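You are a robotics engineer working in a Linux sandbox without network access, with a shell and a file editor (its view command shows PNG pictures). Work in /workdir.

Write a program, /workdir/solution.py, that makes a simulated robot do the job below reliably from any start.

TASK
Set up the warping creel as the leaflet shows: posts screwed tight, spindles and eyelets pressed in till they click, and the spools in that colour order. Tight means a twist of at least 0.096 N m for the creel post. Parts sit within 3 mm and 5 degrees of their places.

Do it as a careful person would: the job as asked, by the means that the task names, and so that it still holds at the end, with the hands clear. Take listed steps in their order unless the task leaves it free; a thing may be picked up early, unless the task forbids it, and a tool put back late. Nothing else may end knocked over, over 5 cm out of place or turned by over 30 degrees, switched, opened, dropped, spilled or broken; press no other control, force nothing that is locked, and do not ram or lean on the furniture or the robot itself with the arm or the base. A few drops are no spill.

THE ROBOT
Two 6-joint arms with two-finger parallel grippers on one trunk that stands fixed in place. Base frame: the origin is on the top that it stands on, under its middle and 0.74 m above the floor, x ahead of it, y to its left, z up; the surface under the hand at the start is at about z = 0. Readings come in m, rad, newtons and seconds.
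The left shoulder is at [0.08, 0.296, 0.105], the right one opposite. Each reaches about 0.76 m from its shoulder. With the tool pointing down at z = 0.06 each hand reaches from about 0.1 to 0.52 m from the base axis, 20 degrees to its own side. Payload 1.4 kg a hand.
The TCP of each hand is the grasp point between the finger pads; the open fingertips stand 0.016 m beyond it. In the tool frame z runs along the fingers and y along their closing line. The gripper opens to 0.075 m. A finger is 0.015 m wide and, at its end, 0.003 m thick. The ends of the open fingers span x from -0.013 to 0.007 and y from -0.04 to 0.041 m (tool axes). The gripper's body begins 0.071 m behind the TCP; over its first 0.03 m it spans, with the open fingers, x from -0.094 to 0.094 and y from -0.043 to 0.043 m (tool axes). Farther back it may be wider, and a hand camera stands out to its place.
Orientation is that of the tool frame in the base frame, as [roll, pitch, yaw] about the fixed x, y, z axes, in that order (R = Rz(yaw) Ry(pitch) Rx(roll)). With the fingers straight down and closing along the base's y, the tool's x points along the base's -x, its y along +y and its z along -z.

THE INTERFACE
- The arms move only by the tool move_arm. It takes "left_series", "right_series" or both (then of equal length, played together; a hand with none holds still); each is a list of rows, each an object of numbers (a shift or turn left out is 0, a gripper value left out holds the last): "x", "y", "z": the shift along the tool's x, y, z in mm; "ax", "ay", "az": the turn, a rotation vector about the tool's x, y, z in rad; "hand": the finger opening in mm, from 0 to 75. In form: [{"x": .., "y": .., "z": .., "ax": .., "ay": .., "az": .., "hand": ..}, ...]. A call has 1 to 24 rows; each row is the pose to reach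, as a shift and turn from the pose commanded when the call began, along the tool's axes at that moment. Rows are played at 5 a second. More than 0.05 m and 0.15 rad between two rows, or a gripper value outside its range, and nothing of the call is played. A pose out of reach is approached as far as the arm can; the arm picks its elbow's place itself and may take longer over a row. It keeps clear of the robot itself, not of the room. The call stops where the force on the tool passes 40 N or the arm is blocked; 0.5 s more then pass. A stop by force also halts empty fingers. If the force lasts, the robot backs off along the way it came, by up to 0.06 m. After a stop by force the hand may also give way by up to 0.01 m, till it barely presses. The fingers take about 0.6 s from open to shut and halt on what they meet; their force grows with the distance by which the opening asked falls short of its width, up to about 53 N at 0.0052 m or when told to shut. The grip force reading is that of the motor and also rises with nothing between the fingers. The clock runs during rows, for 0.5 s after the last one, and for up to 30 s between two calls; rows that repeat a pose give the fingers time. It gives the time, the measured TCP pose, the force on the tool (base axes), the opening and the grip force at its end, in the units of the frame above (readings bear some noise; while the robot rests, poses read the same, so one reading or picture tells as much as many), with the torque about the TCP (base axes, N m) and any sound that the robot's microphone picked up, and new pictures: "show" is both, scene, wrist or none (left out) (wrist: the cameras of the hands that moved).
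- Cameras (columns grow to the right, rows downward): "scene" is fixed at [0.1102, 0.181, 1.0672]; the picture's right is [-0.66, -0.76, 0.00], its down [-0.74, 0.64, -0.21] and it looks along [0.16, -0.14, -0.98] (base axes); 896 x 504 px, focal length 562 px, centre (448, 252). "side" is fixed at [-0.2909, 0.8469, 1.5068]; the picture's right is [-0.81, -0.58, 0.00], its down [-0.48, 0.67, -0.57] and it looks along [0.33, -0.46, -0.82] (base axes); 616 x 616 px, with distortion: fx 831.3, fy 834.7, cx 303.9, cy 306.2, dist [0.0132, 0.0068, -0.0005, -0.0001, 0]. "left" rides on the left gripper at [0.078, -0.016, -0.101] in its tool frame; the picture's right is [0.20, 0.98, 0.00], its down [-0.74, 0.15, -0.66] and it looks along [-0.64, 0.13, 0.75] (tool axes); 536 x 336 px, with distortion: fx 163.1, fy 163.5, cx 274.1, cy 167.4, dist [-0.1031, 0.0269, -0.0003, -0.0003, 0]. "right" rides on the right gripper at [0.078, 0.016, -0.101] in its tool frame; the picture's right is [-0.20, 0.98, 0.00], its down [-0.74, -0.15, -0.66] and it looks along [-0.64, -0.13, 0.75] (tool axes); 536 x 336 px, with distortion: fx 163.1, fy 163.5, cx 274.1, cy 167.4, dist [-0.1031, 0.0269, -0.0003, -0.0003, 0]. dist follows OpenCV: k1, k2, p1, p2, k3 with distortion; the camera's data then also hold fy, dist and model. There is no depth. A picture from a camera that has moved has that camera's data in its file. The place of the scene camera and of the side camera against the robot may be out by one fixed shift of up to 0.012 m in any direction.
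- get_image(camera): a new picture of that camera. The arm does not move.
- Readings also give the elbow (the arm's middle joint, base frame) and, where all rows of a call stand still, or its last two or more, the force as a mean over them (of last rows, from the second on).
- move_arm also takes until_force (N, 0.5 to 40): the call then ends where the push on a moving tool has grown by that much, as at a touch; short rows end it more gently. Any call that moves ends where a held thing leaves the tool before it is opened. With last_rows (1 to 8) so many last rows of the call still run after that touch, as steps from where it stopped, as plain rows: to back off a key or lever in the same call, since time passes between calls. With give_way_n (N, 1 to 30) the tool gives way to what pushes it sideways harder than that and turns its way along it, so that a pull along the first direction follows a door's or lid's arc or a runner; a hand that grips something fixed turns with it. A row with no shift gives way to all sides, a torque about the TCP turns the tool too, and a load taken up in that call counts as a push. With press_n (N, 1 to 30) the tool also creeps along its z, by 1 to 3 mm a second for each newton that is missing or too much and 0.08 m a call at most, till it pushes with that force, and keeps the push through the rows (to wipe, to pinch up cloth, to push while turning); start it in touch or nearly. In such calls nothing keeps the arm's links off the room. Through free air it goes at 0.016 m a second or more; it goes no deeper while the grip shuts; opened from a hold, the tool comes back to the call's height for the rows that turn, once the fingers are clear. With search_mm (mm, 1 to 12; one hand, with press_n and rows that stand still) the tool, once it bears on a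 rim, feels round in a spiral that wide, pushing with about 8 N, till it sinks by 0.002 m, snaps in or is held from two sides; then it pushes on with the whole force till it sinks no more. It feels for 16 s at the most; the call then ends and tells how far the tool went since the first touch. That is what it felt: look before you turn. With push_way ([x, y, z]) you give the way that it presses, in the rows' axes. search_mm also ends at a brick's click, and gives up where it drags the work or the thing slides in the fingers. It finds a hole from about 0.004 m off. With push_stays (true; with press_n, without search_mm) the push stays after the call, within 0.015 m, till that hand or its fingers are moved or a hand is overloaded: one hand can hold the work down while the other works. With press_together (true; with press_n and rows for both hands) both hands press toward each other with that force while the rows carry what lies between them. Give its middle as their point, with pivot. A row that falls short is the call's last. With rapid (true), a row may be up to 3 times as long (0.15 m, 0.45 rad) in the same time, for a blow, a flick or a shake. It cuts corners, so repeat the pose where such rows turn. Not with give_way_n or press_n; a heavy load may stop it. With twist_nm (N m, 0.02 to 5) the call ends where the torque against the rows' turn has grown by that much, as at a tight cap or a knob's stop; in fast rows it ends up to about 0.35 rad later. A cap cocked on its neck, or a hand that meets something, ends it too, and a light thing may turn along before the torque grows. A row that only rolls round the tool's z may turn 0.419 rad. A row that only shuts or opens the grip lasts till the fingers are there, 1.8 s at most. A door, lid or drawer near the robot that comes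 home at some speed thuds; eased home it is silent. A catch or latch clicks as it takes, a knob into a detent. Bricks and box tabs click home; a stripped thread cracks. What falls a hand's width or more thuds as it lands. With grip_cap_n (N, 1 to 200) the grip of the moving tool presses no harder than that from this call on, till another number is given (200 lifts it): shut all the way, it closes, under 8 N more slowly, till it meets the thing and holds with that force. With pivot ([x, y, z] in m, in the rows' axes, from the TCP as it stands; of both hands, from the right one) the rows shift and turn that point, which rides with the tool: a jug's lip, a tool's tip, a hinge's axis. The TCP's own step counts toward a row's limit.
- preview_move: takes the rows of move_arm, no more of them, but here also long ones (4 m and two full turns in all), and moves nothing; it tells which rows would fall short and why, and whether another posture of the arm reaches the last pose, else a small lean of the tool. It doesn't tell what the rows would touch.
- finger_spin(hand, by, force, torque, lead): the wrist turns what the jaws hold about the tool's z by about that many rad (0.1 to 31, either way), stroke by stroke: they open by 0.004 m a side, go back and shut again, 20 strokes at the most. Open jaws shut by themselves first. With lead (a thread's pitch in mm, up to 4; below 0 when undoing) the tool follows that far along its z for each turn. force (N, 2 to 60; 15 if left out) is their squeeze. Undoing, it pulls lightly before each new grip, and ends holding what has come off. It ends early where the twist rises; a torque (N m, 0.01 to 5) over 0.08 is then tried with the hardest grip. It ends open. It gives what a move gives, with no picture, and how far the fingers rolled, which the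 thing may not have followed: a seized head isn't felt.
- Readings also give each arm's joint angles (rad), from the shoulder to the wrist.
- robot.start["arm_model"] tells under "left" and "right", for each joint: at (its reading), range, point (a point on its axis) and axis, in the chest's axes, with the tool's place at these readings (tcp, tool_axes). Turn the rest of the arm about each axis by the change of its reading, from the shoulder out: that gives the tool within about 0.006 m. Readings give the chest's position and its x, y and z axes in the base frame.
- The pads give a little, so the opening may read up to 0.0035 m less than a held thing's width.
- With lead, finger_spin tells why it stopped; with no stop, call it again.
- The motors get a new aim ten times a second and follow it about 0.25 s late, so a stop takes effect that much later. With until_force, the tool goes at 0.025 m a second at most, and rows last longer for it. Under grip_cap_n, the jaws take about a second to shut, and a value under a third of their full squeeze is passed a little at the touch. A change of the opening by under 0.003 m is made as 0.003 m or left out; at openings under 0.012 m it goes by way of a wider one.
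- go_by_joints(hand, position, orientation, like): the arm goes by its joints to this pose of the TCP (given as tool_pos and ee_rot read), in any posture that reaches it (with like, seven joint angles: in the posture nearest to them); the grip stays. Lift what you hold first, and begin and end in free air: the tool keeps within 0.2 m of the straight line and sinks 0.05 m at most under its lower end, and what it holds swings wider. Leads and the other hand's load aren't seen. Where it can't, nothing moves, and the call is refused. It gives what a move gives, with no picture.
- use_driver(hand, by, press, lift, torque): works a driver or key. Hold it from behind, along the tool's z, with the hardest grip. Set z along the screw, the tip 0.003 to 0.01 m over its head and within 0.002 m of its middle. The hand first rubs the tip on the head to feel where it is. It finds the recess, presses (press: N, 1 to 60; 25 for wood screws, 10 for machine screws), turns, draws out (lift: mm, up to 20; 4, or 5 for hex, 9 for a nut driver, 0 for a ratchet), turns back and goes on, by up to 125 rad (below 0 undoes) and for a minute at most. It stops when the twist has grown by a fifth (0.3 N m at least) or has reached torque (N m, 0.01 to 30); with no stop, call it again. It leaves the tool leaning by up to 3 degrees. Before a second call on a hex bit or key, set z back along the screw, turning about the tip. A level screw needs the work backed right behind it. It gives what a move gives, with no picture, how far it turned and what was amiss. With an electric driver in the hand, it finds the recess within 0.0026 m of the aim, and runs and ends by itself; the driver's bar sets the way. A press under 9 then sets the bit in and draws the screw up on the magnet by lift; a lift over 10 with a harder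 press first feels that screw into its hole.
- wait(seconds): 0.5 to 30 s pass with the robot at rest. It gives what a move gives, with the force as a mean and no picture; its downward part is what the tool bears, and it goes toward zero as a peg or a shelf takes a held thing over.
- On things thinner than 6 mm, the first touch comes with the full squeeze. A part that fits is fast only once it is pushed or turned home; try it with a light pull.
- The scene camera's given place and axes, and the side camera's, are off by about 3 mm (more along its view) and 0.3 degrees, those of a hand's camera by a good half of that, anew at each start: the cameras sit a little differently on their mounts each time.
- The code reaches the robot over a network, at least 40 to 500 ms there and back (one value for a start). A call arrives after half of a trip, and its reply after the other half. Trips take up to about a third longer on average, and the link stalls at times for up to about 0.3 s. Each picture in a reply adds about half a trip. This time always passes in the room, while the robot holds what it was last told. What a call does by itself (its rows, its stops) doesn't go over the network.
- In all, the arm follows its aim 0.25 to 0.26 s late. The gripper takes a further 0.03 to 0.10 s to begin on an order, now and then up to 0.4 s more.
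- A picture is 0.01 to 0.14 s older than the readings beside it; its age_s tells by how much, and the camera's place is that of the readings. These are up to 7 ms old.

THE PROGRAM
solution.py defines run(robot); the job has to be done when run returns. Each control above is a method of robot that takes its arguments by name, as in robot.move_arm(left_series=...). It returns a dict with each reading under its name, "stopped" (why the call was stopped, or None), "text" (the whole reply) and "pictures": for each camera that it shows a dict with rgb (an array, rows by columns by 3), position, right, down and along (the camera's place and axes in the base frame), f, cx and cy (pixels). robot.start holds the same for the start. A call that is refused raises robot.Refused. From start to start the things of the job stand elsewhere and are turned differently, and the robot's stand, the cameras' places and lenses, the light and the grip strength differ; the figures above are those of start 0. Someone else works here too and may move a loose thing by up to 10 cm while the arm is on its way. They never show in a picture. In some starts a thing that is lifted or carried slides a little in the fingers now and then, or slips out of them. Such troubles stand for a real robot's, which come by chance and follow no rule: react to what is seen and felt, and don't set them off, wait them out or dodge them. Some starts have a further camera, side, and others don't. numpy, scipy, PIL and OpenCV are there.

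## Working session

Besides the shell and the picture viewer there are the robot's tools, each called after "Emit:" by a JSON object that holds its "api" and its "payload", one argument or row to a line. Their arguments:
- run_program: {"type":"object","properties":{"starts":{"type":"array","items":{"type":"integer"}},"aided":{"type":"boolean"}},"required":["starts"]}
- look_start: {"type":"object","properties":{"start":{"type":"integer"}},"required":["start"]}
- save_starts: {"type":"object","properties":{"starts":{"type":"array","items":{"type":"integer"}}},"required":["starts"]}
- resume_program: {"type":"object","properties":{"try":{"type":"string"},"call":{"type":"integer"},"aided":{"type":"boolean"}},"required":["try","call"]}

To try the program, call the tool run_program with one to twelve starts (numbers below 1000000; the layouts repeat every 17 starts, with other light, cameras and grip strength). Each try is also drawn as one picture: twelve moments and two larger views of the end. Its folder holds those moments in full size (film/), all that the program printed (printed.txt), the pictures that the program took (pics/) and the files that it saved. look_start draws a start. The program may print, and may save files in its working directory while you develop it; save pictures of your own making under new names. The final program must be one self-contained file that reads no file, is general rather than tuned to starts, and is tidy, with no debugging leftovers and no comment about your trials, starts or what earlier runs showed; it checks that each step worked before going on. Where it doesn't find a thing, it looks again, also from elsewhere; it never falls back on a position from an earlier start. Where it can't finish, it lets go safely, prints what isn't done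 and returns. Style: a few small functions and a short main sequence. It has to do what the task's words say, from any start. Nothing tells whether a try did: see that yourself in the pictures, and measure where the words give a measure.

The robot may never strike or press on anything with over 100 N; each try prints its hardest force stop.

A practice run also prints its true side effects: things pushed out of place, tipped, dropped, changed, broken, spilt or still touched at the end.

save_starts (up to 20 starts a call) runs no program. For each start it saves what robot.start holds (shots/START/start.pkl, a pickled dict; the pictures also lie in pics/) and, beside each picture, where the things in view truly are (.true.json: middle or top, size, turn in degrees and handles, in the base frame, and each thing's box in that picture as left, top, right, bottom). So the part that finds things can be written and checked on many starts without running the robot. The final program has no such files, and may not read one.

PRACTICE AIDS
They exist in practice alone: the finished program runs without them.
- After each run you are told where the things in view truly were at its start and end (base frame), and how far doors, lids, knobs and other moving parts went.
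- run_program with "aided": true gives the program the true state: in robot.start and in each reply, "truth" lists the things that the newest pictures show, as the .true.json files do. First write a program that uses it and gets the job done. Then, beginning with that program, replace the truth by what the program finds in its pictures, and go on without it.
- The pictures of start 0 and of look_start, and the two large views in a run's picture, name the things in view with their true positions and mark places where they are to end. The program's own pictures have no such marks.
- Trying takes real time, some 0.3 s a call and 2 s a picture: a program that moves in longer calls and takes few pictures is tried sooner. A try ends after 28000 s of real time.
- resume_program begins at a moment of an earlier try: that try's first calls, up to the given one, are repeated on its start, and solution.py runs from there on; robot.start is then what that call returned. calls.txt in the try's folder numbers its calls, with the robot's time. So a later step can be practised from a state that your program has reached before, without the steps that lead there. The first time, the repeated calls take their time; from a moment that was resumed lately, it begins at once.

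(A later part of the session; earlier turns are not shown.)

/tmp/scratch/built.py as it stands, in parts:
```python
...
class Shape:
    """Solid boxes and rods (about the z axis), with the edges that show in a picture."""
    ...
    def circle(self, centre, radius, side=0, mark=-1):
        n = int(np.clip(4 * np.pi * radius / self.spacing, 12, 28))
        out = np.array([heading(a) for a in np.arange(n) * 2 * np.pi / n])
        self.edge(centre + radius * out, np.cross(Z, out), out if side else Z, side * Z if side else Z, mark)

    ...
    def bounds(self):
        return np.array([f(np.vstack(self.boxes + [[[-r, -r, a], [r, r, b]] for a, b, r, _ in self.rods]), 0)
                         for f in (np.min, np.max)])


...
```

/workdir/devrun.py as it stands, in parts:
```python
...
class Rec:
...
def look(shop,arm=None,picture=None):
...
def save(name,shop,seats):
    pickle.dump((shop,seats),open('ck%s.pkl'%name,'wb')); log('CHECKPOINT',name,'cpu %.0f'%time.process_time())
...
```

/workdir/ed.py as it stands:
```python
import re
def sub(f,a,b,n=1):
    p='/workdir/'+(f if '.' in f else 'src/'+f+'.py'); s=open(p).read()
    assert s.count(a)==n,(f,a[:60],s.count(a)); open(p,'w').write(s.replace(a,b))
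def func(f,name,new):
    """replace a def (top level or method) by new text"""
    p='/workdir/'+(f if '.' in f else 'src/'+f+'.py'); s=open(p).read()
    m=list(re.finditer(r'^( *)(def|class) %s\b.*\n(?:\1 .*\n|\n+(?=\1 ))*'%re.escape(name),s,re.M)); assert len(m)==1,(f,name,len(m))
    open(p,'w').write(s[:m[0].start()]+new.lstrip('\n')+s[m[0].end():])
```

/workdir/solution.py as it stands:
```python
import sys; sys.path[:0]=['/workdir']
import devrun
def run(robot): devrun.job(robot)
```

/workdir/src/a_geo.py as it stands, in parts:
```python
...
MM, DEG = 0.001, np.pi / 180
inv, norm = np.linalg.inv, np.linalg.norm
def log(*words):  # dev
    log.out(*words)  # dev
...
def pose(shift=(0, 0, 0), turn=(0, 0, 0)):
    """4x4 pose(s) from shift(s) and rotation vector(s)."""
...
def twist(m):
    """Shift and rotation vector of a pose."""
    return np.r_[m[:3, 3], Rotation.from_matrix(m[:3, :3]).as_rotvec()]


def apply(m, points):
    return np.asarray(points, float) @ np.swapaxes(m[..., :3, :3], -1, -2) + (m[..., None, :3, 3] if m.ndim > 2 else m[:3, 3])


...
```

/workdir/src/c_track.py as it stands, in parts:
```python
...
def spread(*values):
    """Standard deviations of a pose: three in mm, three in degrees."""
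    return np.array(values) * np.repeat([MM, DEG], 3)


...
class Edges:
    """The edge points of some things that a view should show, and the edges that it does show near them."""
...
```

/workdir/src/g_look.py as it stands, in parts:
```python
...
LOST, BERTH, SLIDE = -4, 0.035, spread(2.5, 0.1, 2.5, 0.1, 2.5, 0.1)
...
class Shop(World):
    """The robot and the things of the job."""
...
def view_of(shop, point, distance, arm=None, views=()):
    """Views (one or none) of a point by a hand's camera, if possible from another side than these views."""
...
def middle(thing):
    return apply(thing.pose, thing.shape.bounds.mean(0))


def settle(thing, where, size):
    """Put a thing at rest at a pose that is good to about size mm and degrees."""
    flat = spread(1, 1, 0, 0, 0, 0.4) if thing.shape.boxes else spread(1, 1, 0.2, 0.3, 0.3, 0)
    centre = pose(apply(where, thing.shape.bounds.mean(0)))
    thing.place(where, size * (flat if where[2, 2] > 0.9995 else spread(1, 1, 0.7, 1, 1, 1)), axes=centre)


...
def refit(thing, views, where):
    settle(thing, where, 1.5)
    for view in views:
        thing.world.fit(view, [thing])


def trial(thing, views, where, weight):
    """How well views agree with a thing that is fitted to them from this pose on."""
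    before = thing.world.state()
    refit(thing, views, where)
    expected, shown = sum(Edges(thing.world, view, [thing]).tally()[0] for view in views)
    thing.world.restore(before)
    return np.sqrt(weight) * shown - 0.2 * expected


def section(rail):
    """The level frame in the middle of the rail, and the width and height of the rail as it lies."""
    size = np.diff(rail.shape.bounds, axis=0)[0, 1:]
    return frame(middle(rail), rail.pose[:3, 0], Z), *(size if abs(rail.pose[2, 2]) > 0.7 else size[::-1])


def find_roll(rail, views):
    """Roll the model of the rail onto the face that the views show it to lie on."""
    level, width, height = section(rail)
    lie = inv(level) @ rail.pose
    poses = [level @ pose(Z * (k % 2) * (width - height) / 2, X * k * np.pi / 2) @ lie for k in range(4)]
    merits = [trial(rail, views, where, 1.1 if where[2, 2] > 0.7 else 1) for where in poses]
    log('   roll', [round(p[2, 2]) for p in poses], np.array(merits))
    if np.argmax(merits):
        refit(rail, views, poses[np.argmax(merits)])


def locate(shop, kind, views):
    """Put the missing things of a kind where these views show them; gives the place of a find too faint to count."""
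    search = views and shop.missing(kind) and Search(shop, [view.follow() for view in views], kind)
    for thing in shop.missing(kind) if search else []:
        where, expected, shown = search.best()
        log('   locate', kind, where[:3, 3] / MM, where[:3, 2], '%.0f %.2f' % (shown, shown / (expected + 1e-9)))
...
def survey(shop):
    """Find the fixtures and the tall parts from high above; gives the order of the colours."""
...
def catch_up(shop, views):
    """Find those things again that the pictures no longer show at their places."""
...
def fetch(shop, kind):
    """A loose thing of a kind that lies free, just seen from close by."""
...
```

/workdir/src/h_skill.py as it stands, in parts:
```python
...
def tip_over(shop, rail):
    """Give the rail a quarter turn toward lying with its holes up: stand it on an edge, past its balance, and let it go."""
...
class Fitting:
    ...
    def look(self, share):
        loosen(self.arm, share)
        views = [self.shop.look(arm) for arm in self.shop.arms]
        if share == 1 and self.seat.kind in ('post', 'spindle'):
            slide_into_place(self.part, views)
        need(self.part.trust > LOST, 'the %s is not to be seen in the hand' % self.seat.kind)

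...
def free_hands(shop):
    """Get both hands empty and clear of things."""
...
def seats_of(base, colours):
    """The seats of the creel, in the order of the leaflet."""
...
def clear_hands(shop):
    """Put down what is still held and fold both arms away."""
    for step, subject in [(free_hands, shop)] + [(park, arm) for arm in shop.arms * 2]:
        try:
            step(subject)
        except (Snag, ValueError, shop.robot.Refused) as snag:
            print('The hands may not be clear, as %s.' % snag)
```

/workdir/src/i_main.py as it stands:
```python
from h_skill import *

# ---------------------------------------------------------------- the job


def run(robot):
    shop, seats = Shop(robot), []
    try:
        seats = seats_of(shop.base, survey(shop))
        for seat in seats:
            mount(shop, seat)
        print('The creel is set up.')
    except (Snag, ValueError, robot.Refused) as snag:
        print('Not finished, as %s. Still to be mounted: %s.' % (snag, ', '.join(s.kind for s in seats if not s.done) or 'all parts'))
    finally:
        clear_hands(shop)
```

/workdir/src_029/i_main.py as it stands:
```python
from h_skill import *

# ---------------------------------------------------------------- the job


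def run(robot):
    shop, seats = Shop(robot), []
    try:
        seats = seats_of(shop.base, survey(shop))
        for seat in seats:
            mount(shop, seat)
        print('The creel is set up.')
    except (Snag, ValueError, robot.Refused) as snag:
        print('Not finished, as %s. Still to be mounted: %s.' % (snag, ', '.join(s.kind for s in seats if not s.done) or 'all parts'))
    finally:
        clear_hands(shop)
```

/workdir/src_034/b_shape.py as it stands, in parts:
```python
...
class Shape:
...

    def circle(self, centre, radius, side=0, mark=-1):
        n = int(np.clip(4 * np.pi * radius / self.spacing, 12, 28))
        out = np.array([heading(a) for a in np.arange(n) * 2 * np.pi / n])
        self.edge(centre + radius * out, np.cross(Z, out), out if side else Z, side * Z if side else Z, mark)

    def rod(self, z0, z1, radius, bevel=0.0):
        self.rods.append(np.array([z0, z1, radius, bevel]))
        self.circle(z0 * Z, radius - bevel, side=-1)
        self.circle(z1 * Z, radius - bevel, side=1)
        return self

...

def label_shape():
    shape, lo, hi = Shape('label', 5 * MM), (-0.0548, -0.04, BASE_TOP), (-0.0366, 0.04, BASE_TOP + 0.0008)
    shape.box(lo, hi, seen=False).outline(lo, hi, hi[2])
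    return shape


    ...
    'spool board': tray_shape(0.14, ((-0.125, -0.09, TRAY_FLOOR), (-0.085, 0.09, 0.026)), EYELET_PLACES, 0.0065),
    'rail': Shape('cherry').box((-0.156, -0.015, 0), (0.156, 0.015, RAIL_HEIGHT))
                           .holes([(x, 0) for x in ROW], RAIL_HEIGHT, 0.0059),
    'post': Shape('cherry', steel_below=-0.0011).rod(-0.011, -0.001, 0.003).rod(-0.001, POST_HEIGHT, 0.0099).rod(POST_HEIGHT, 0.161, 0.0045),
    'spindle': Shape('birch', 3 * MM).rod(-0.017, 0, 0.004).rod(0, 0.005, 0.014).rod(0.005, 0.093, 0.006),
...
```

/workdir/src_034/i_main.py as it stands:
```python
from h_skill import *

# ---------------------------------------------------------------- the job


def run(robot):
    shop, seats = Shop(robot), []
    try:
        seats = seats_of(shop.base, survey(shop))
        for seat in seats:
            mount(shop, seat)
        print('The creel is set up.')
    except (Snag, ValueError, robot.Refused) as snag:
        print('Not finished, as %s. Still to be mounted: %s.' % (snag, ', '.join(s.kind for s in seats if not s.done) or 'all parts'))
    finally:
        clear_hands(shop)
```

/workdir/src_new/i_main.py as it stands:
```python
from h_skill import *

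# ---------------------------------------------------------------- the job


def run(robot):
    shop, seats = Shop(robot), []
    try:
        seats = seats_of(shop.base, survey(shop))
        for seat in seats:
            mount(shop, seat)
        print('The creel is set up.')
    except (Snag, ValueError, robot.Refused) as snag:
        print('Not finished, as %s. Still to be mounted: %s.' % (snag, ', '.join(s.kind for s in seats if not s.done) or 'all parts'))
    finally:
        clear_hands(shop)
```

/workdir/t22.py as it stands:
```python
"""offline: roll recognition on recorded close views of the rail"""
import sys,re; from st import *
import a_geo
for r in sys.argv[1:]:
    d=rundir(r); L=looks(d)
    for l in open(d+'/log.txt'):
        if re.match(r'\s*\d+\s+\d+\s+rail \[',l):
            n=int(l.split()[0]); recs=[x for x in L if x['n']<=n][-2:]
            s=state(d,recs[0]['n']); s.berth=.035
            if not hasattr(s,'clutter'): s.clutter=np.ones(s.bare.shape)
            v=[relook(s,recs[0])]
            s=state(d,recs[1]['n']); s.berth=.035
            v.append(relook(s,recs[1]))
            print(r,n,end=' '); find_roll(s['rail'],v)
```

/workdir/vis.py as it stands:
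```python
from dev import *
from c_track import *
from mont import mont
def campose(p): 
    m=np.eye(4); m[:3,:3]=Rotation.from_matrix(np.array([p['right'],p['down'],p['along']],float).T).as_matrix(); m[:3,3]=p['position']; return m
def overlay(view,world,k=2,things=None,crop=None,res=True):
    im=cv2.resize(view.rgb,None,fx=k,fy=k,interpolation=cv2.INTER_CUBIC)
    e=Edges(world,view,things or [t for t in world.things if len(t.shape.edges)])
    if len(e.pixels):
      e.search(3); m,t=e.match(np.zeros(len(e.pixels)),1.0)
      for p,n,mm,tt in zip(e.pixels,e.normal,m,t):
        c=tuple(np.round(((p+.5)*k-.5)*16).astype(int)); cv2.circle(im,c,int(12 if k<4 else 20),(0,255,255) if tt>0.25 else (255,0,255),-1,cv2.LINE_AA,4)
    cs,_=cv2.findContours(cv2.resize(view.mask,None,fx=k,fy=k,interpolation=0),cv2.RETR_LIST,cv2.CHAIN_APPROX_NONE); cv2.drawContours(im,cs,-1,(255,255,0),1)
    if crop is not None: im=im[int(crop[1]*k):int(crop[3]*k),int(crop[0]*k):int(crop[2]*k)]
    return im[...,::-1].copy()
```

```bash
cd /workdir; export OMP_NUM_THREADS=1; python show.py 034_82 705-709 807 -r 1 -c 2 | cut -c1-150; sed -n 251,300p runs/034_start82/log.txt | cut -c1-140 | grep -v "near\|sink"
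```

```text
705 left True bas:8/20 spi:94/171 pos:5/9
707 left True bas:22/43 spi:92/141 rai:112/154 pos:1/4
709 left True bas:39/78 spi:90/114 spo:5/22 lab:14/17 rai:104/152 pos:8/31 blu:16/32 red:2/11 yel:1/6 whi:8/19 spi:3/11
807 left True bas:11/56 spo:6/11 lab:3/8 rai:54/80 pos:2/4 blu:3/9 red:13/45 yel:8/17 whi:21/50 spi:2/9 spi:6/17
 709 1764   rail [272.9 518.1  38. ] left merit 8.6 [-134.3    0.    19.5   -0.  -155.    -0. ] 
 714 1778    reached [-1.1 -1.1 -0.4] [-0.9  0.2  1. ]
 715 1780    gripped 29.7 [-1.1  0.5 -1.5 -0.  -0.5 -0.4]
 723 1800    hover 0 0 [-2.4 -0.6 33.8] in hand [-130.6    0.9  -42.     0.4  154.6   -0.1]
 726 1804    hover 0 1 [-0.7  0.7 15.1] in hand [-130.3    1.   -42.3    0.5  154.6   -0.1]
 730 1810    hover 0 2 [ 0.3  0.1 23.3] in hand [-130.3    1.   -42.3    0.5  154.7   -0.1]
 735 1819    hover 0 3 [-0.2 -1.4 22.7] in hand [-132.3    1.1  -43.5    0.7  154.4   -0.1]
 740 1827    hover 0 4 [-0.8  0.7 22.9] in hand [-132.3    1.2  -43.5    0.7  154.4   -0. ]
 745 1835    hover 0 5 [-1.1  0.6 23.7] in hand [-132.3    1.2  -43.5    0.7  154.5    0. ]
 751 1845    hover 0 6 [-0.   0.8 24.5] in hand [-131.7    0.7  -43.7    0.5  154.7   -0.1]
 759 1860    hover 0 7 [-1.2  1.8 22.3] in hand [-132.7    0.6  -39.     0.4  156.4   -0.2]
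 765 1870    hover 0 8 [-1.   0.2 23.4] in hand [-133.     0.6  -39.2    0.4  156.2   -0.2]
 770 1878    hover 0 9 [ 0.8  0.8 21.8] in hand [-134.2    0.1  -38.5    0.2  156.    -0.2]
 775 1887    hover 0 10 [-1.7  1.2 23.9] in hand [-134.1    0.   -38.5    0.2  156.1   -0.2]
 783 1902    hover 0 11 [ 1.1  0.1 22.8] in hand [-134.2   -0.   -38.3    0.2  156.2   -0.3]
 789 1915    hover 0 12 [ 1.1  0.7 23.7] in hand [-135.2   -0.3  -38.2    0.1  156.2   -0.3]
```

View /workdir/v/m.png

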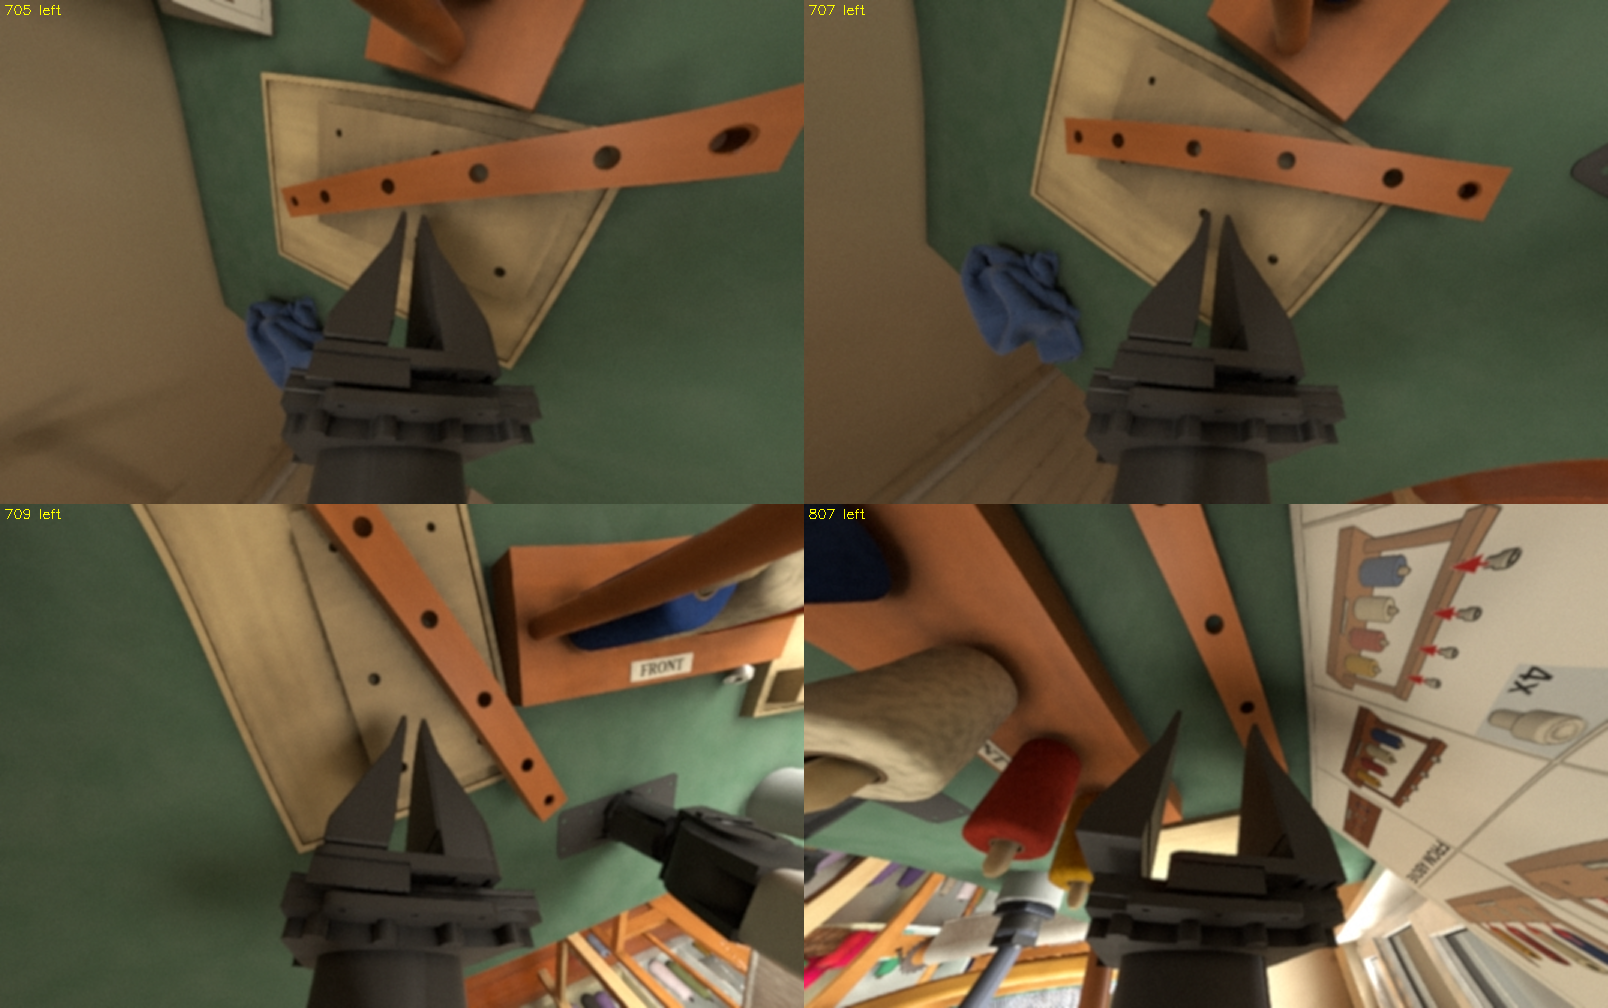

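```bash
cd /workdir; cat > /tmp/e.py <<'EOF'
from ed import *
sub('b_shape','''    def circle(self, centre, radius, side=0, mark=-1):''','''    def circle(self, centre, radius, face, mark=-1):''')
sub('b_shape',"out if side else Z, side * Z if side else Z, mark)\n\n    def rod","out if mark < 0 else face, face, mark)\n\n    def rod")
sub('b_shape',"radius - bevel, side=-1)","radius - bevel, -Z)")
sub('b_shape',"radius - bevel, side=1)","radius - bevel, Z)")
func('b_shape','holes','''
    def holes(self, places, z, radius, face=Z):
        for x, y in places:
            self.circle(np.array([x, y, z]) - 0.3 * MM * face, radius, face, COLOUR['hole'])
        return self
''')
sub('b_shape',"""    'rail': Shape('cherry').box((-0.156, -0.015, 0), (0.156, 0.015, RAIL_HEIGHT))
                           .holes([(x, 0) for x in ROW], RAIL_HEIGHT, 0.0059),
""","""    'rail': rail_shape(),
""")
sub('b_shape','''def label_shape():''','''def rail_shape():
    shape = Shape('cherry').box((-0.156, -0.015, 0), (0.156, 0.015, RAIL_HEIGHT))
    shape.holes([(x, 0) for x in ROW], RAIL_HEIGHT, 0.0059).holes([(x, 0) for x in ROW], 0, 0.0059, -Z)
    return shape.holes([(x, 0) for x in POST_ROW], 0, 0.0048, -Z)


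def label_shape():''')
sub('g_look',"merits = [trial(rail, views, where, 1.1 if where[2, 2] > 0.7 else 1) for where in poses]","merits = [trial(rail, views, where, 1) - 1.5 * (k > 0) for k, where in enumerate(poses)]")
EOF
python /tmp/e.py; export OMP_NUM_THREADS=1; python t22.py 034_73 034_74 034_75 034_76 034_77 034_78 034_79 034_80 034_82 034_83
```

```text
034_73 590    roll [1, 0, -1, 0] [109.8  -1.8 108.7  -0.8]
034_74 691    roll [1, 0, -1, 0] [75.3 13.8 69.4 13.7]
034_75 653    roll [1, 0, -1, 0] [123.7 -49.4 115.7 -46.6]
034_76 631    roll [1, 0, -1, 0] [179.6   7.4 170.9   9.9]
034_77 614    roll [1, 0, -1, 0] [118.4   6.7 111.4   6.8]
034_78 653    roll [1, 0, -1, 0] [101.5  -0.5  95.6  -0.2]
034_79 605    roll [1, 0, -1, 0] [131.1  25.2 126.2  25.5]
034_79 629    roll [1, 0, -1, 0] [ 92.2 -10.   89.7 -10.6]
034_80 646    roll [1, 0, -1, 0] [93.4  9.8 90.1  9.8]
034_82 680    roll [1, 0, -1, 0] [84.7  4.2 84.6  4.5]
034_82 709    roll [1, 0, -1, 0] [154.2   3.  168.5   2.8]
034_82 807    roll [1, 0, -1, 0] [78.9  5.  77.9  4.9]
034_82 843    roll [1, 0, -1, 0] [ 29.9 -16.3  33.6 -16.3]
034_82 855    roll [1, 0, -1, 0] [85.1 -5.7 91.1 -6.8]
034_83 649    roll [1, 0, -1, 0] [100.3  18.1  94.  -29.4]
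```

```bash
cd /workdir; export OMP_NUM_THREADS=1; python show.py 034_82 678-680 841-843 853-855 -c 2 | cut -c1-150; sed -n 300,345p runs/034_start82/log.txt | cut -c1-140 | grep -v "near\|sink"
```

```text
678 left True bas:26/52 spi:125/176 lab:10/13 rai:75/118 pos:7/26 blu:8/22
680 left True bas:16/50 spi:105/157 spo:22/84 lab:6/10 rai:56/108 pos:19/62 pos:11/33 blu:8/24 red:1/14 yel:4/15 whi:7/15 spi:0/4 spi:2/6 spi:1/8 spi:
841 left True bas:19/68 spo:19/57 lab:20/22 rai:48/90 pos:15/41 red:11/25 yel:18/47 spi:4/23
843 left True bas:15/68 spi:12/35 spo:25/64 lab:14/20 rai:22/94 pos:4/8 pos:24/54 blu:10/36 red:14/34 yel:15/33 whi:14/38 spi:0/4 spi:5/17 spi:4/14 sp
853 left True spo:78/145 rai:72/120
855 left True spo:64/84 rai:54/77
 795 1930 SNAG the rail does not go in 
 807 1958   rail [435.8 278.4  10.8] left merit 9.5 [127.6   0.   15.2   0.  140.    0. ] 
 812 1976    reached [0.7 0.5 0.1] [ 1.4 -1.8  3. ]
 813 1978    gripped 29.4 [ 0.5 -0.3 -1.   0.3  0.3 -0.6]
 816 1989    !! ['the left upper arm leant on something, up to 7 N']
 817 1993    !! ['the left upper arm leant on something, up to 18 N']
 818 1999    !! ['the left upper arm leant on something, up to 12 N']
 819 1999    !! ['the left upper arm leant on something, up to 12 N']
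 820 1999    unfitted look left
 821 1999    hover 0 0 [-55.6 -29.   52.7] in hand [ 107.1   -1.5  -72.2   -0.8 -138.7   -0.3]
 822 2006    !! ['the left upper arm leant on something, up to 14 N']
 822 2006 SNAG the rail met something 
 823 2008    !! ['the left upper arm leant on something, up to 9 N']
 824 2010    lost rail -8
 829 2022    locate rail [ 216.9 -557.3    0. ] [0. 0. 1.] 10 0.62
 833 2032    unfitted look right
 833 2032    locate rail [145.4 168.3   0. ] [0. 0. 1.] 21 0.69
 836 2041    rescued [('spool board', array([107.6,  27.7]), array([109.6,  44.6])), ('rail', array([125.2,   4.8]), array([125.2,   5. ])),
 839 2050    lost rail -36.63725535498782
 839 2050    locate rail [109.6 143.    0. ] [0. 0. 1.] 29 0.46
 843 2058   rail [108.8 142.9  10. ] left merit 8.1 [128.    0.   15.8   0.  145.    0. ] 
 847 2072    unfitted look left
 848 2074    !! ["left hand out of reach, approached as far as the arm can: row 4 (row 4: the arm would meet the robot's body; short by 0.00
 848 2074 SNAG the hand stopped short of the rail 
 855 2087   rail [108.8 143.3  10. ] left merit 7.6 [128.9   0.   17.    0.  155.    0. ] 
 859 2097    reached [0.5 0.8 0.7] [1.6 0.3 3.9]
 860 2099    gripped 29.4 [ 0.1 -0.6  0.5 -0.1 -0.2  0.4]
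 868 2119    hover 0 0 [-1.3 -1.2 32.5] in hand [ 123.3   -0.2  -38.9   -0.1 -154.4    0.4]
 874 2129    hover 0 1 [-0.1 -0.8 16.7] in hand [ 123.3   -0.1  -38.7   -0.1 -154.5    0.3]
 878 2133      seen [ 0.1 -0.1  4. ]
 880 2133    hover 1 0 [-2.3 -0.6 21.5] in hand [ 123.3   -0.2  -38.9   -0.1 -154.4    0.3]
 883 2136    hover 1 1 [ 0.1  0.2 15.6] in hand [ 123.3   -0.2  -38.9   -0.1 -154.4    0.3]
 887 2140      seen [-1.3  1.4  4.9]
 888 2142    down [ 0.4  1.3  2.9 -1.3  1.3  4.8] [ 0.9 -3.2  2.7]
 892 2146    seated [ 0.1 -0.4  0.9 -0.2 -0.3 -0. ] 2
 892 2146 CHECKPOINT 10 cpu 377
```

View /workdir/v/m.png

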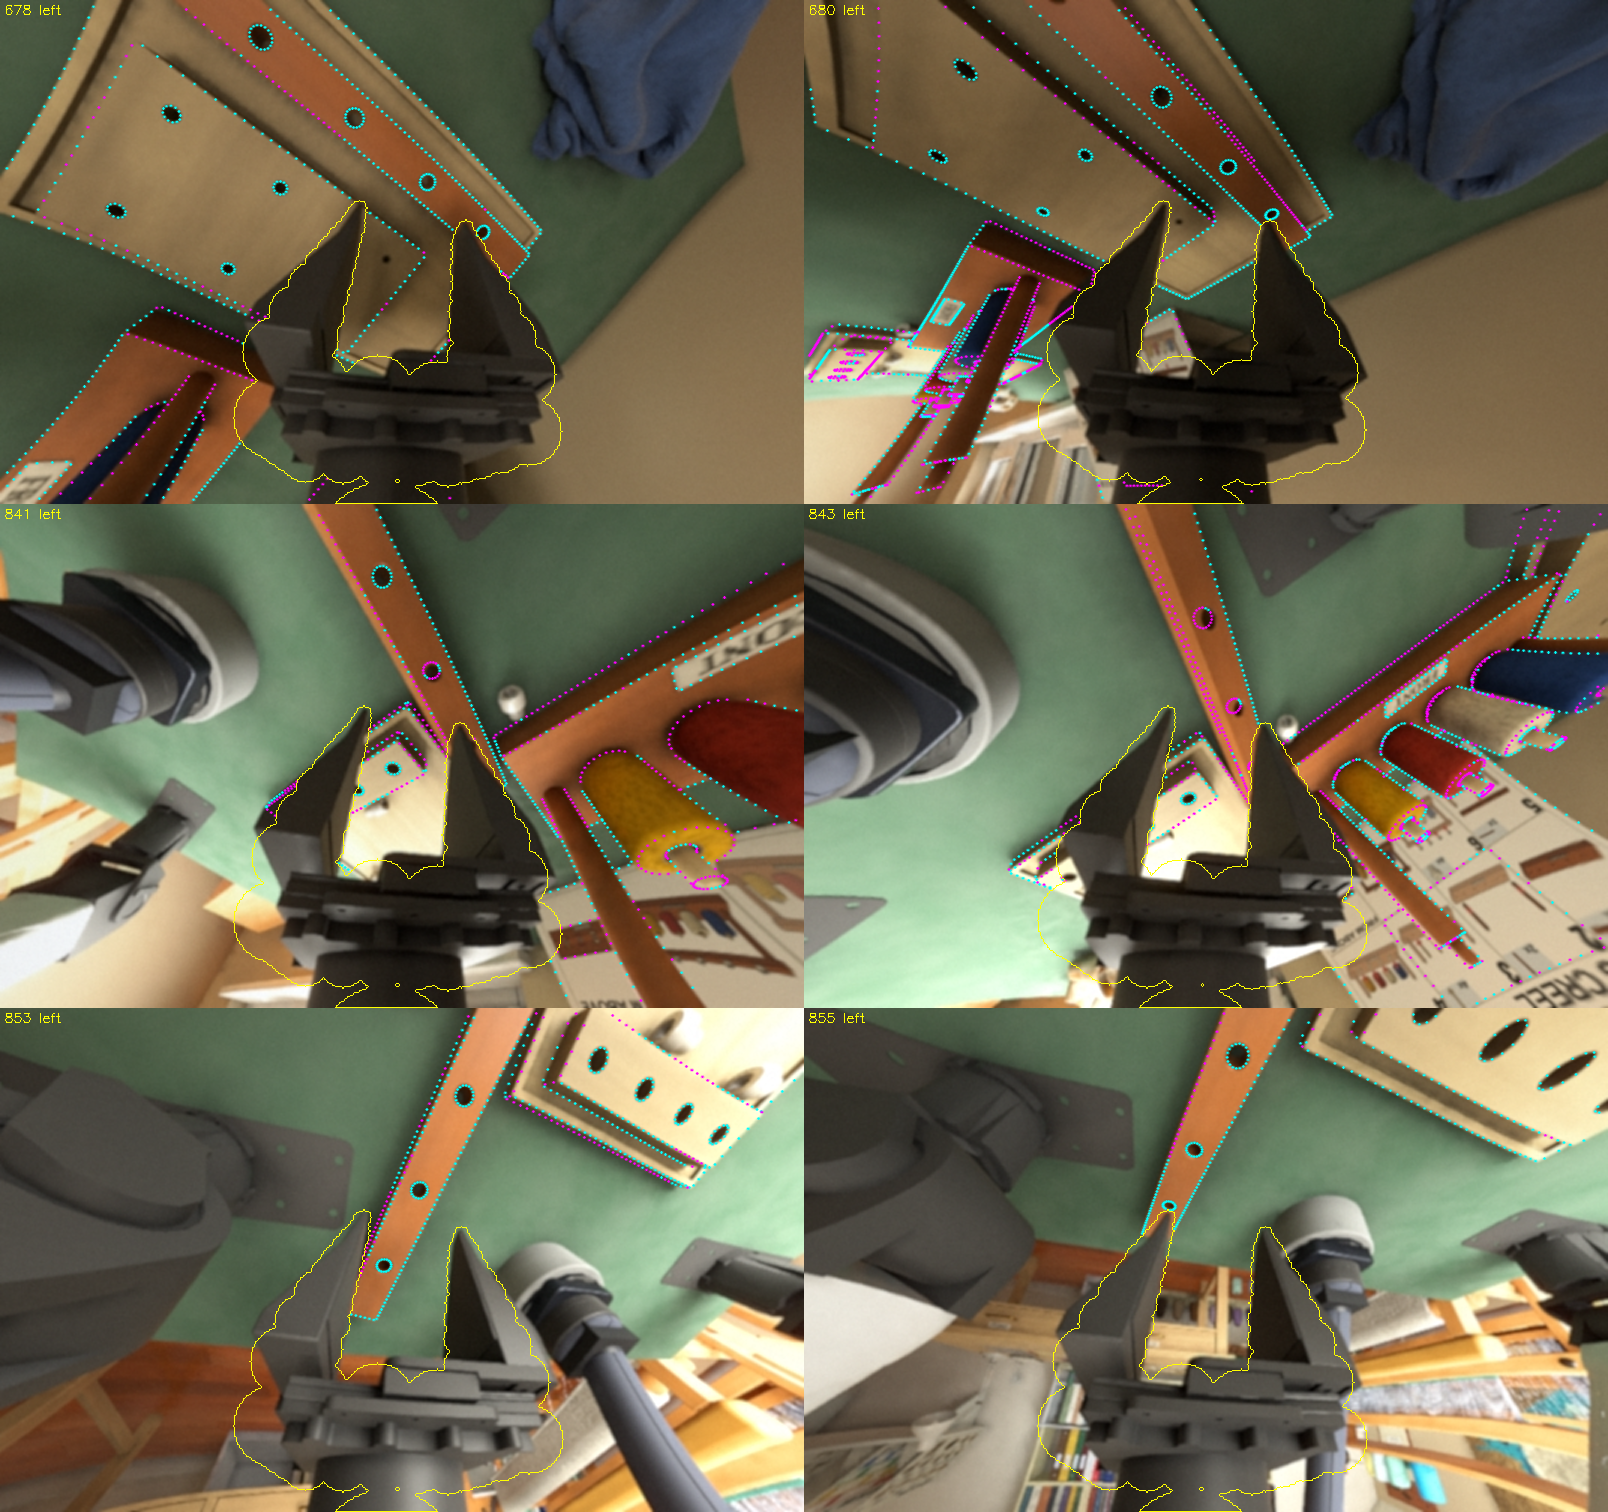

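```bash
cd /workdir; cat > /tmp/e.py <<'EOF'
from ed import *
func('g_look','slide_into_place','''
def outline_shown(thing, views, local):
    """How much outline the views should show of a thing if it had this pose, and how much of it they do show."""
    before, thing.local = thing.local, local
    tally = sum((Edges(thing.world, view, [thing]).tally()[0] for view in views), np.zeros(2))
    thing.local = before
    return tally


def slide_into_place(thing, views, flips=(0,)):
    """Slide a long rod along its axis, and with flips turn it end for end, to where the views show it best."""
    def merit(local):
        return outline_shown(thing, views, local) @ [-0.2, 1]

    start, length = thing.local, thing.shape.bounds[:, 2].sum()
    best = max((start @ pose(Z * (shift * MM + flip * length), X * np.pi * flip) for flip in flips for shift in range(-14, 15)), key=merit)
    log('   slide', twist(inv(start) @ best) / spread(*[1] * 6), merit(best) - merit(start))
    thing.local = best if merit(best) > merit(start) + 3 / len(flips) else start
''')
sub('g_look',"    expected, shown = sum(Edges(thing.world, view, [thing]).tally()[0] for view in views)\n","    expected, shown = outline_shown(thing, views, thing.local)\n")
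func('g_look','find_roll','''
def find_roll(rail, views):
    """Roll the model of the rail onto the face that it lies on; only its underside has holes for the posts."""
    level, width, height = section(rail)
    rolled = level @ pose(Z * (width - height) / 2, X * np.pi / 2) @ inv(level) @ rail.pose
    log('   roll', round(rail.pose[2, 2]), trial(rail, views, rolled, 1), trial(rail, views, rail.pose, 1))
    if trial(rail, views, rolled, 1) > trial(rail, views, rail.pose, 1):
        refit(rail, views, rolled)
    for corner in apply(level, list(itertools.product(POST_ROW, (0.08, -0.08), [0]))):
        flipped = rail.pose @ pose(Z * RAIL_HEIGHT, X * np.pi)
        gain = (outline_shown(rail, views, flipped) - outline_shown(rail, views, rail.pose)) @ [-0.3, 1]
        log('   flip', outline_shown(rail, views, flipped) - outline_shown(rail, views, rail.pose), gain)
        if abs(gain) > 2:
            return settle(rail, flipped if gain > 0 else rail.pose, 1.2)
        views = view_of(rail.world, corner, 0.19) + views
''')
EOF
python /tmp/e.py; export OMP_NUM_THREADS=1; sed -i 's/^import a_geo$/import a_geo,g_look; g_look.view_of=lambda *a,**k:[]/' t22.py;  python t22.py 034_73 034_74 034_75 034_76 034_77 034_78 034_79 034_80 034_82 034_83 | uniq
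```

```text
034_73 590    roll 1 -0.25200484361842257 109.76262450996327
   flip [11.4 -0.1] -3.4622579107068416
034_74 691    roll 1 15.269397210053533 75.32948942590271
   flip [ 9.6 -0. ] -2.917678332189965
034_75 653    roll 1 -47.89059180909009 123.69853894288335
   flip [39.4 -0.1] -11.89151521859983
034_76 631    roll 1 8.93882477873671 179.56705682229264
   flip [41.8  0.1] -12.457837617400218
034_77 614    roll 1 8.165929504427773 118.35937009737285
   flip [25.1 -0.1] -7.641236597090133
034_78 653    roll 1 1.0007496525660855 101.49871034298701
   flip [22.6 -0.1] -6.820312702490907
034_79 605    roll 1 26.78187480399157 131.11720963532227
   flip [23.2  0. ] -6.940974992057442
034_79 629    roll 1 -8.49453018463253 92.23403152552686
   flip [5.9 0. ] -1.7732016053968322
034_80 646    roll 1 11.341061158778391 93.39437636419004
   flip [9.7 0. ] -2.9030763092000513
034_82 680    roll 1 5.658232678521706 84.66625965048942
   flip [11.6  0.1] -3.389739974361632
034_82 709    roll 1 4.25713501558554 154.22857586742327
   flip [26.5 18.2] 10.23890788789556
034_82 807    roll 1 6.475016342012655 78.86492851579571
   flip [-0. -0.] -0.03535304745070959
034_82 843    roll 1 -14.816610959568868 29.889365209485966
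   flip [ 0.1 -0.2] -0.26505676990110205
034_82 855    roll 1 -4.345519187985186 85.10923918457172
   flip [ 6.8 -0.1] -2.155808897304709
034_83 649    roll 1 -3.152536791869281 100.30200773560182
   flip [23.2  0. ] -6.930692823289135
```

```bash
cd /workdir; cat > bench_rail.py <<'EOF'
import sys; sys.path[:0]=['/workdir']
import devrun
from devrun import *
def truth(shop):
    shop.look()
    t=[x for x in (Rec.now.last.get('truth') or []) if 'rail' in str(x.get('name',x))]
    log('TRUTH',str(t)[:300])
def run(robot):
    shop=Shop(Rec(robot)); seats=seats_of(shop.base,survey(shop)); save('s',shop,seats)
    stage=0
    for k in range(9):
        try:
            free_hands(shop); catch_up(shop,[])
            rail=fetch(shop,'rail'); log('STATE',stage,rail.pose[:3,2],middle(rail)/MM)
            up=rail.pose[2,2]
            if up<-0.7: stage=1
            if stage==1 and up>0.7: break
            if stage==0 and abs(up)<0.7: settle(rail,rail.pose@pose(Z*RAIL_HEIGHT,X*np.pi),1.2)
            tip_over(shop,rail)
            if stage==0: rail.trust=2*LOST
        except Snag as s: log('SNAG',s)
        except Exception: log(traceback.format_exc()); break
    clear_hands(shop)
EOF
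cp bench_rail.py solution.py
```

```text
(no output)
```

Emit:
{"api": "run_program", "payload": {
  "starts": [73,74,76,77],
  "aided": true
}}

```text
start 73: the program ran to its end; ended at 297 s after 109 calls; force stops 0; side effects: none; picture: runs/035_start73/film.png
truly, at the start (base frame, m): warp spool middle [0.389, -0.055, 0.044], turned 18.0 degrees; warp spool middle [0.454, 0.14, 0.036], turned -70.0 degrees; warp spool middle [0.442, 0.043, 0.044], turned 124.0 degrees; warp spool middle [0.299, -0.077, 0.044], turned 76.0 degrees; guide rail middle [0.357, 0.676, 0.018], turned 0.0 degrees; creel spindle middle [0.185, 0.636, 0.017], turned 113.0 degrees; creel spindle middle [0.458, 0.589, 0.019], turned -37.0 degrees; creel spindle middle [0.28, 0.732, 0.017], turned 123.0 degrees; creel spindle middle [0.234, 0.483, 0.011], turned -59.0 degrees; creel post middle [0.402, 0.54, 0.104], turned -90.0 degrees; creel post middle [0.402, 0.61, 0.104], turned -90.0 degrees; guide eyelet middle [0.229, 0.11, 0.01], turned -166.0 degrees; guide eyelet middle [0.272, 0.117, 0.01], turned 159.0 degrees; guide eyelet middle [0.289, 0.037, 0.018], turned 79.0 degrees; guide eyelet middle [0.328, -0.012, 0.018], turned 76.0 degrees; creel base middle [0.337, 0.3, 0.017], turned -90.0 degrees
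truly, at the end (base frame, m): warp spool middle [0.389, -0.055, 0.044], turned 18.0 degrees; warp spool middle [0.454, 0.14, 0.036], turned -70.0 degrees; warp spool middle [0.442, 0.043, 0.044], turned 124.0 degrees; warp spool middle [0.299, -0.077, 0.044], turned 76.0 degrees; guide rail middle [-0.028, 0.723, 0.01], turned 88.0 degrees; creel spindle middle [0.185, 0.635, 0.017], turned 111.0 degrees; creel spindle middle [0.458, 0.589, 0.019], turned -37.0 degrees; creel spindle middle [0.28, 0.732, 0.017], turned 123.0 degrees; creel spindle middle [0.234, 0.483, 0.011], turned -59.0 degrees; creel post middle [0.402, 0.54, 0.104], turned -90.0 degrees; creel post middle [0.402, 0.61, 0.104], turned -90.0 degrees; guide eyelet middle [0.229, 0.11, 0.01], turned -166.0 degrees; guide eyelet middle [0.272, 0.117, 0.01], turned 159.0 degrees; guide eyelet middle [0.289, 0.037, 0.018], turned 79.0 degrees; guide eyelet middle [0.328, -0.012, 0.018], turned 76.0 degrees; creel base middle [0.337, 0.3, 0.017], turned -90.0 degrees

start 74: the program ran to its end; ended at 298 s after 122 calls; force stops 0; side effects: none; picture: runs/035_start74/film.png
truly, at the start (base frame, m): warp spool middle [0.401, 0.001, 0.044], turned -87.0 degrees; warp spool middle [0.464, 0.229, 0.036], turned 173.0 degrees; warp spool middle [0.313, 0.113, 0.044], turned -124.0 degrees; warp spool middle [0.324, 0.015, 0.044], turned -70.0 degrees; guide rail middle [0.357, 0.726, 0.018], turned 0.0 degrees; creel spindle middle [0.209, 0.531, 0.011], turned -105.0 degrees; creel spindle middle [0.466, 0.611, 0.019], turned 132.0 degrees; creel spindle middle [0.436, 0.54, 0.017], turned -59.0 degrees; creel spindle middle [0.179, 0.662, 0.016], turned 150.0 degrees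; creel post middle [0.402, 0.59, 0.104], turned -90.0 degrees; creel post middle [0.402, 0.66, 0.104], turned -90.0 degrees; guide eyelet middle [0.208, 0.147, 0.022], turned 148.0 degrees; guide eyelet middle [0.326, -0.043, 0.018], turned -42.0 degrees; guide eyelet middle [0.221, -0.031, 0.025], turned -57.0 degrees; guide eyelet middle [0.254, 0.035, 0.018], turned 154.0 degrees; creel base middle [0.337, 0.35, 0.017], turned -90.0 degrees
truly, at the end (base frame, m): warp spool middle [0.401, 0.001, 0.044], turned -87.0 degrees; warp spool middle [0.464, 0.229, 0.036], turned 173.0 degrees; warp spool middle [0.313, 0.113, 0.044], turned -124.0 degrees; warp spool middle [0.324, 0.015, 0.044], turned -70.0 degrees; guide rail middle [-0.045, 0.762, 0.01], turned -91.0 degrees; creel spindle middle [0.466, 0.611, 0.019], turned 132.0 degrees; creel spindle middle [0.436, 0.54, 0.017], turned -59.0 degrees; creel spindle middle [0.179, 0.662, 0.016], turned 150.0 degrees; creel post middle [0.402, 0.59, 0.104], turned -90.0 degrees; creel post middle [0.402, 0.66, 0.104], turned -90.0 degrees; guide eyelet middle [0.208, 0.147, 0.022], turned 148.0 degrees; guide eyelet middle [0.326, -0.043, 0.018], turned -42.0 degrees; guide eyelet middle [0.221, -0.031, 0.025], turned -57.0 degrees; guide eyelet middle [0.254, 0.035, 0.018], turned 154.0 degrees; creel base middle [0.337, 0.35, 0.017], turned -90.0 degrees; spindle board middle [0.357, 0.66, 0.014], turned -90.0 degrees

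start 76: the program ran to its end; ended at 382 s after 153 calls; force stops 0; side effects: none; picture: runs/035_start76/film.png
truly, at the start (base frame, m): warp spool middle [0.42, -0.308, 0.044], turned -177.0 degrees; warp spool middle [0.317, -0.215, 0.044], turned -90.0 degrees; warp spool middle [0.412, -0.215, 0.044], turned -90.0 degrees; warp spool middle [0.346, -0.291, 0.044], turned 156.0 degrees; guide rail middle [0.357, 0.426, 0.018], turned 0.0 degrees; creel spindle middle [0.178, 0.269, 0.017], turned -139.0 degrees; creel spindle middle [0.426, 0.489, 0.016], turned 63.0 degrees; creel spindle middle [0.329, 0.23, 0.011], turned -81.0 degrees; creel spindle middle [0.312, 0.36, 0.067], turned -90.0 degrees; creel post middle [0.402, 0.29, 0.104], turned -90.0 degrees; creel post middle [0.402, 0.36, 0.104], turned -90.0 degrees; guide eyelet middle [0.31, -0.362, 0.018], turned 147.0 degrees; guide eyelet middle [0.269, -0.223, 0.018], turned -95.0 degrees; guide eyelet middle [0.289, -0.283, 0.017], turned -13.0 degrees; guide eyelet middle [0.3, -0.168, 0.017], turned -10.0 degrees; spool board middle [0.337, -0.26, 0.013], turned -90.0 degrees
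truly, at the end (base frame, m): warp spool middle [0.42, -0.308, 0.044], turned -177.0 degrees; warp spool middle [0.317, -0.215, 0.044], turned -90.0 degrees; warp spool middle [0.412, -0.215, 0.044], turned -90.0 degrees; warp spool middle [0.346, -0.291, 0.044], turned 156.0 degrees; guide rail middle [-0.01, 0.589, 0.01], turned 100.0 degrees; creel spindle middle [0.178, 0.269, 0.017], turned -139.0 degrees; creel spindle middle [0.426, 0.489, 0.016], turned 63.0 degrees; creel spindle middle [0.329, 0.23, 0.011], turned -81.0 degrees; creel spindle middle [0.312, 0.36, 0.067], turned -90.0 degrees; creel post middle [0.402, 0.29, 0.104], turned -90.0 degrees; creel post middle [0.402, 0.36, 0.104], turned -90.0 degrees; guide eyelet middle [0.31, -0.362, 0.018], turned 147.0 degrees; guide eyelet middle [0.269, -0.223, 0.018], turned -95.0 degrees; guide eyelet middle [0.289, -0.283, 0.017], turned -13.0 degrees; guide eyelet middle [0.3, -0.168, 0.017], turned -10.0 degrees; spindle board middle [0.357, 0.36, 0.014], turned -90.0 degrees

start 77: the program ran to its end; ended at 324 s after 106 calls; force stops 0; side effects: none; picture: runs/035_start77/film.png
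truly, at the start (base frame, m): warp spool middle [0.44, -0.236, 0.044], turned 49.0 degrees; warp spool middle [0.334, -0.202, 0.044], turned -90.0 degrees; warp spool middle [0.454, -0.074, 0.036], turned 141.0 degrees; warp spool middle [0.317, -0.338, 0.044], turned 44.0 degrees; guide rail middle [0.357, 0.426, 0.018], turned 0.0 degrees; creel spindle middle [0.396, 0.234, 0.016], turned -105.0 degrees; creel spindle middle [0.226, 0.222, 0.018], turned -62.0 degrees; creel spindle middle [0.322, 0.534, 0.011], turned -123.0 degrees; creel spindle middle [0.309, 0.229, 0.011], turned -98.0 degrees; creel post middle [0.402, 0.29, 0.104], turned -90.0 degrees; creel post middle [0.402, 0.36, 0.104], turned -90.0 degrees; guide eyelet middle [0.385, -0.302, 0.018], turned -31.0 degrees; guide eyelet middle [0.267, -0.18, 0.018], turned 86.0 degrees; guide eyelet middle [0.275, -0.278, 0.018], turned 122.0 degrees; guide eyelet middle [0.226, -0.325, 0.025], turned -91.0 degrees; spindle board middle [0.357, 0.36, 0.014], turned -90.0 degrees
truly, at the end (base frame, m): warp spool middle [0.44, -0.236, 0.044], turned 49.0 degrees; warp spool middle [0.334, -0.202, 0.044], turned -90.0 degrees; warp spool middle [0.454, -0.074, 0.036], turned 141.0 degrees; warp spool middle [0.317, -0.338, 0.044], turned 44.0 degrees; guide rail middle [-0.035, 0.62, 0.01], turned 93.0 degrees; creel spindle middle [0.395, 0.234, 0.016], turned -105.0 degrees; creel spindle middle [0.226, 0.222, 0.018], turned -61.0 degrees; creel spindle middle [0.327, 0.527, 0.011], turned -123.0 degrees; creel spindle middle [0.309, 0.229, 0.011], turned -98.0 degrees; creel post middle [0.402, 0.29, 0.104], turned -90.0 degrees; creel post middle [0.402, 0.36, 0.104], turned -90.0 degrees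; guide eyelet middle [0.385, -0.302, 0.018], turned -31.0 degrees; guide eyelet middle [0.267, -0.18, 0.018], turned 86.0 degrees; guide eyelet middle [0.275, -0.278, 0.018], turned 122.0 degrees; guide eyelet middle [0.226, -0.325, 0.025], turned -91.0 degrees; spindle board middle [0.357, 0.36, 0.014], turned -90.0 degrees
```

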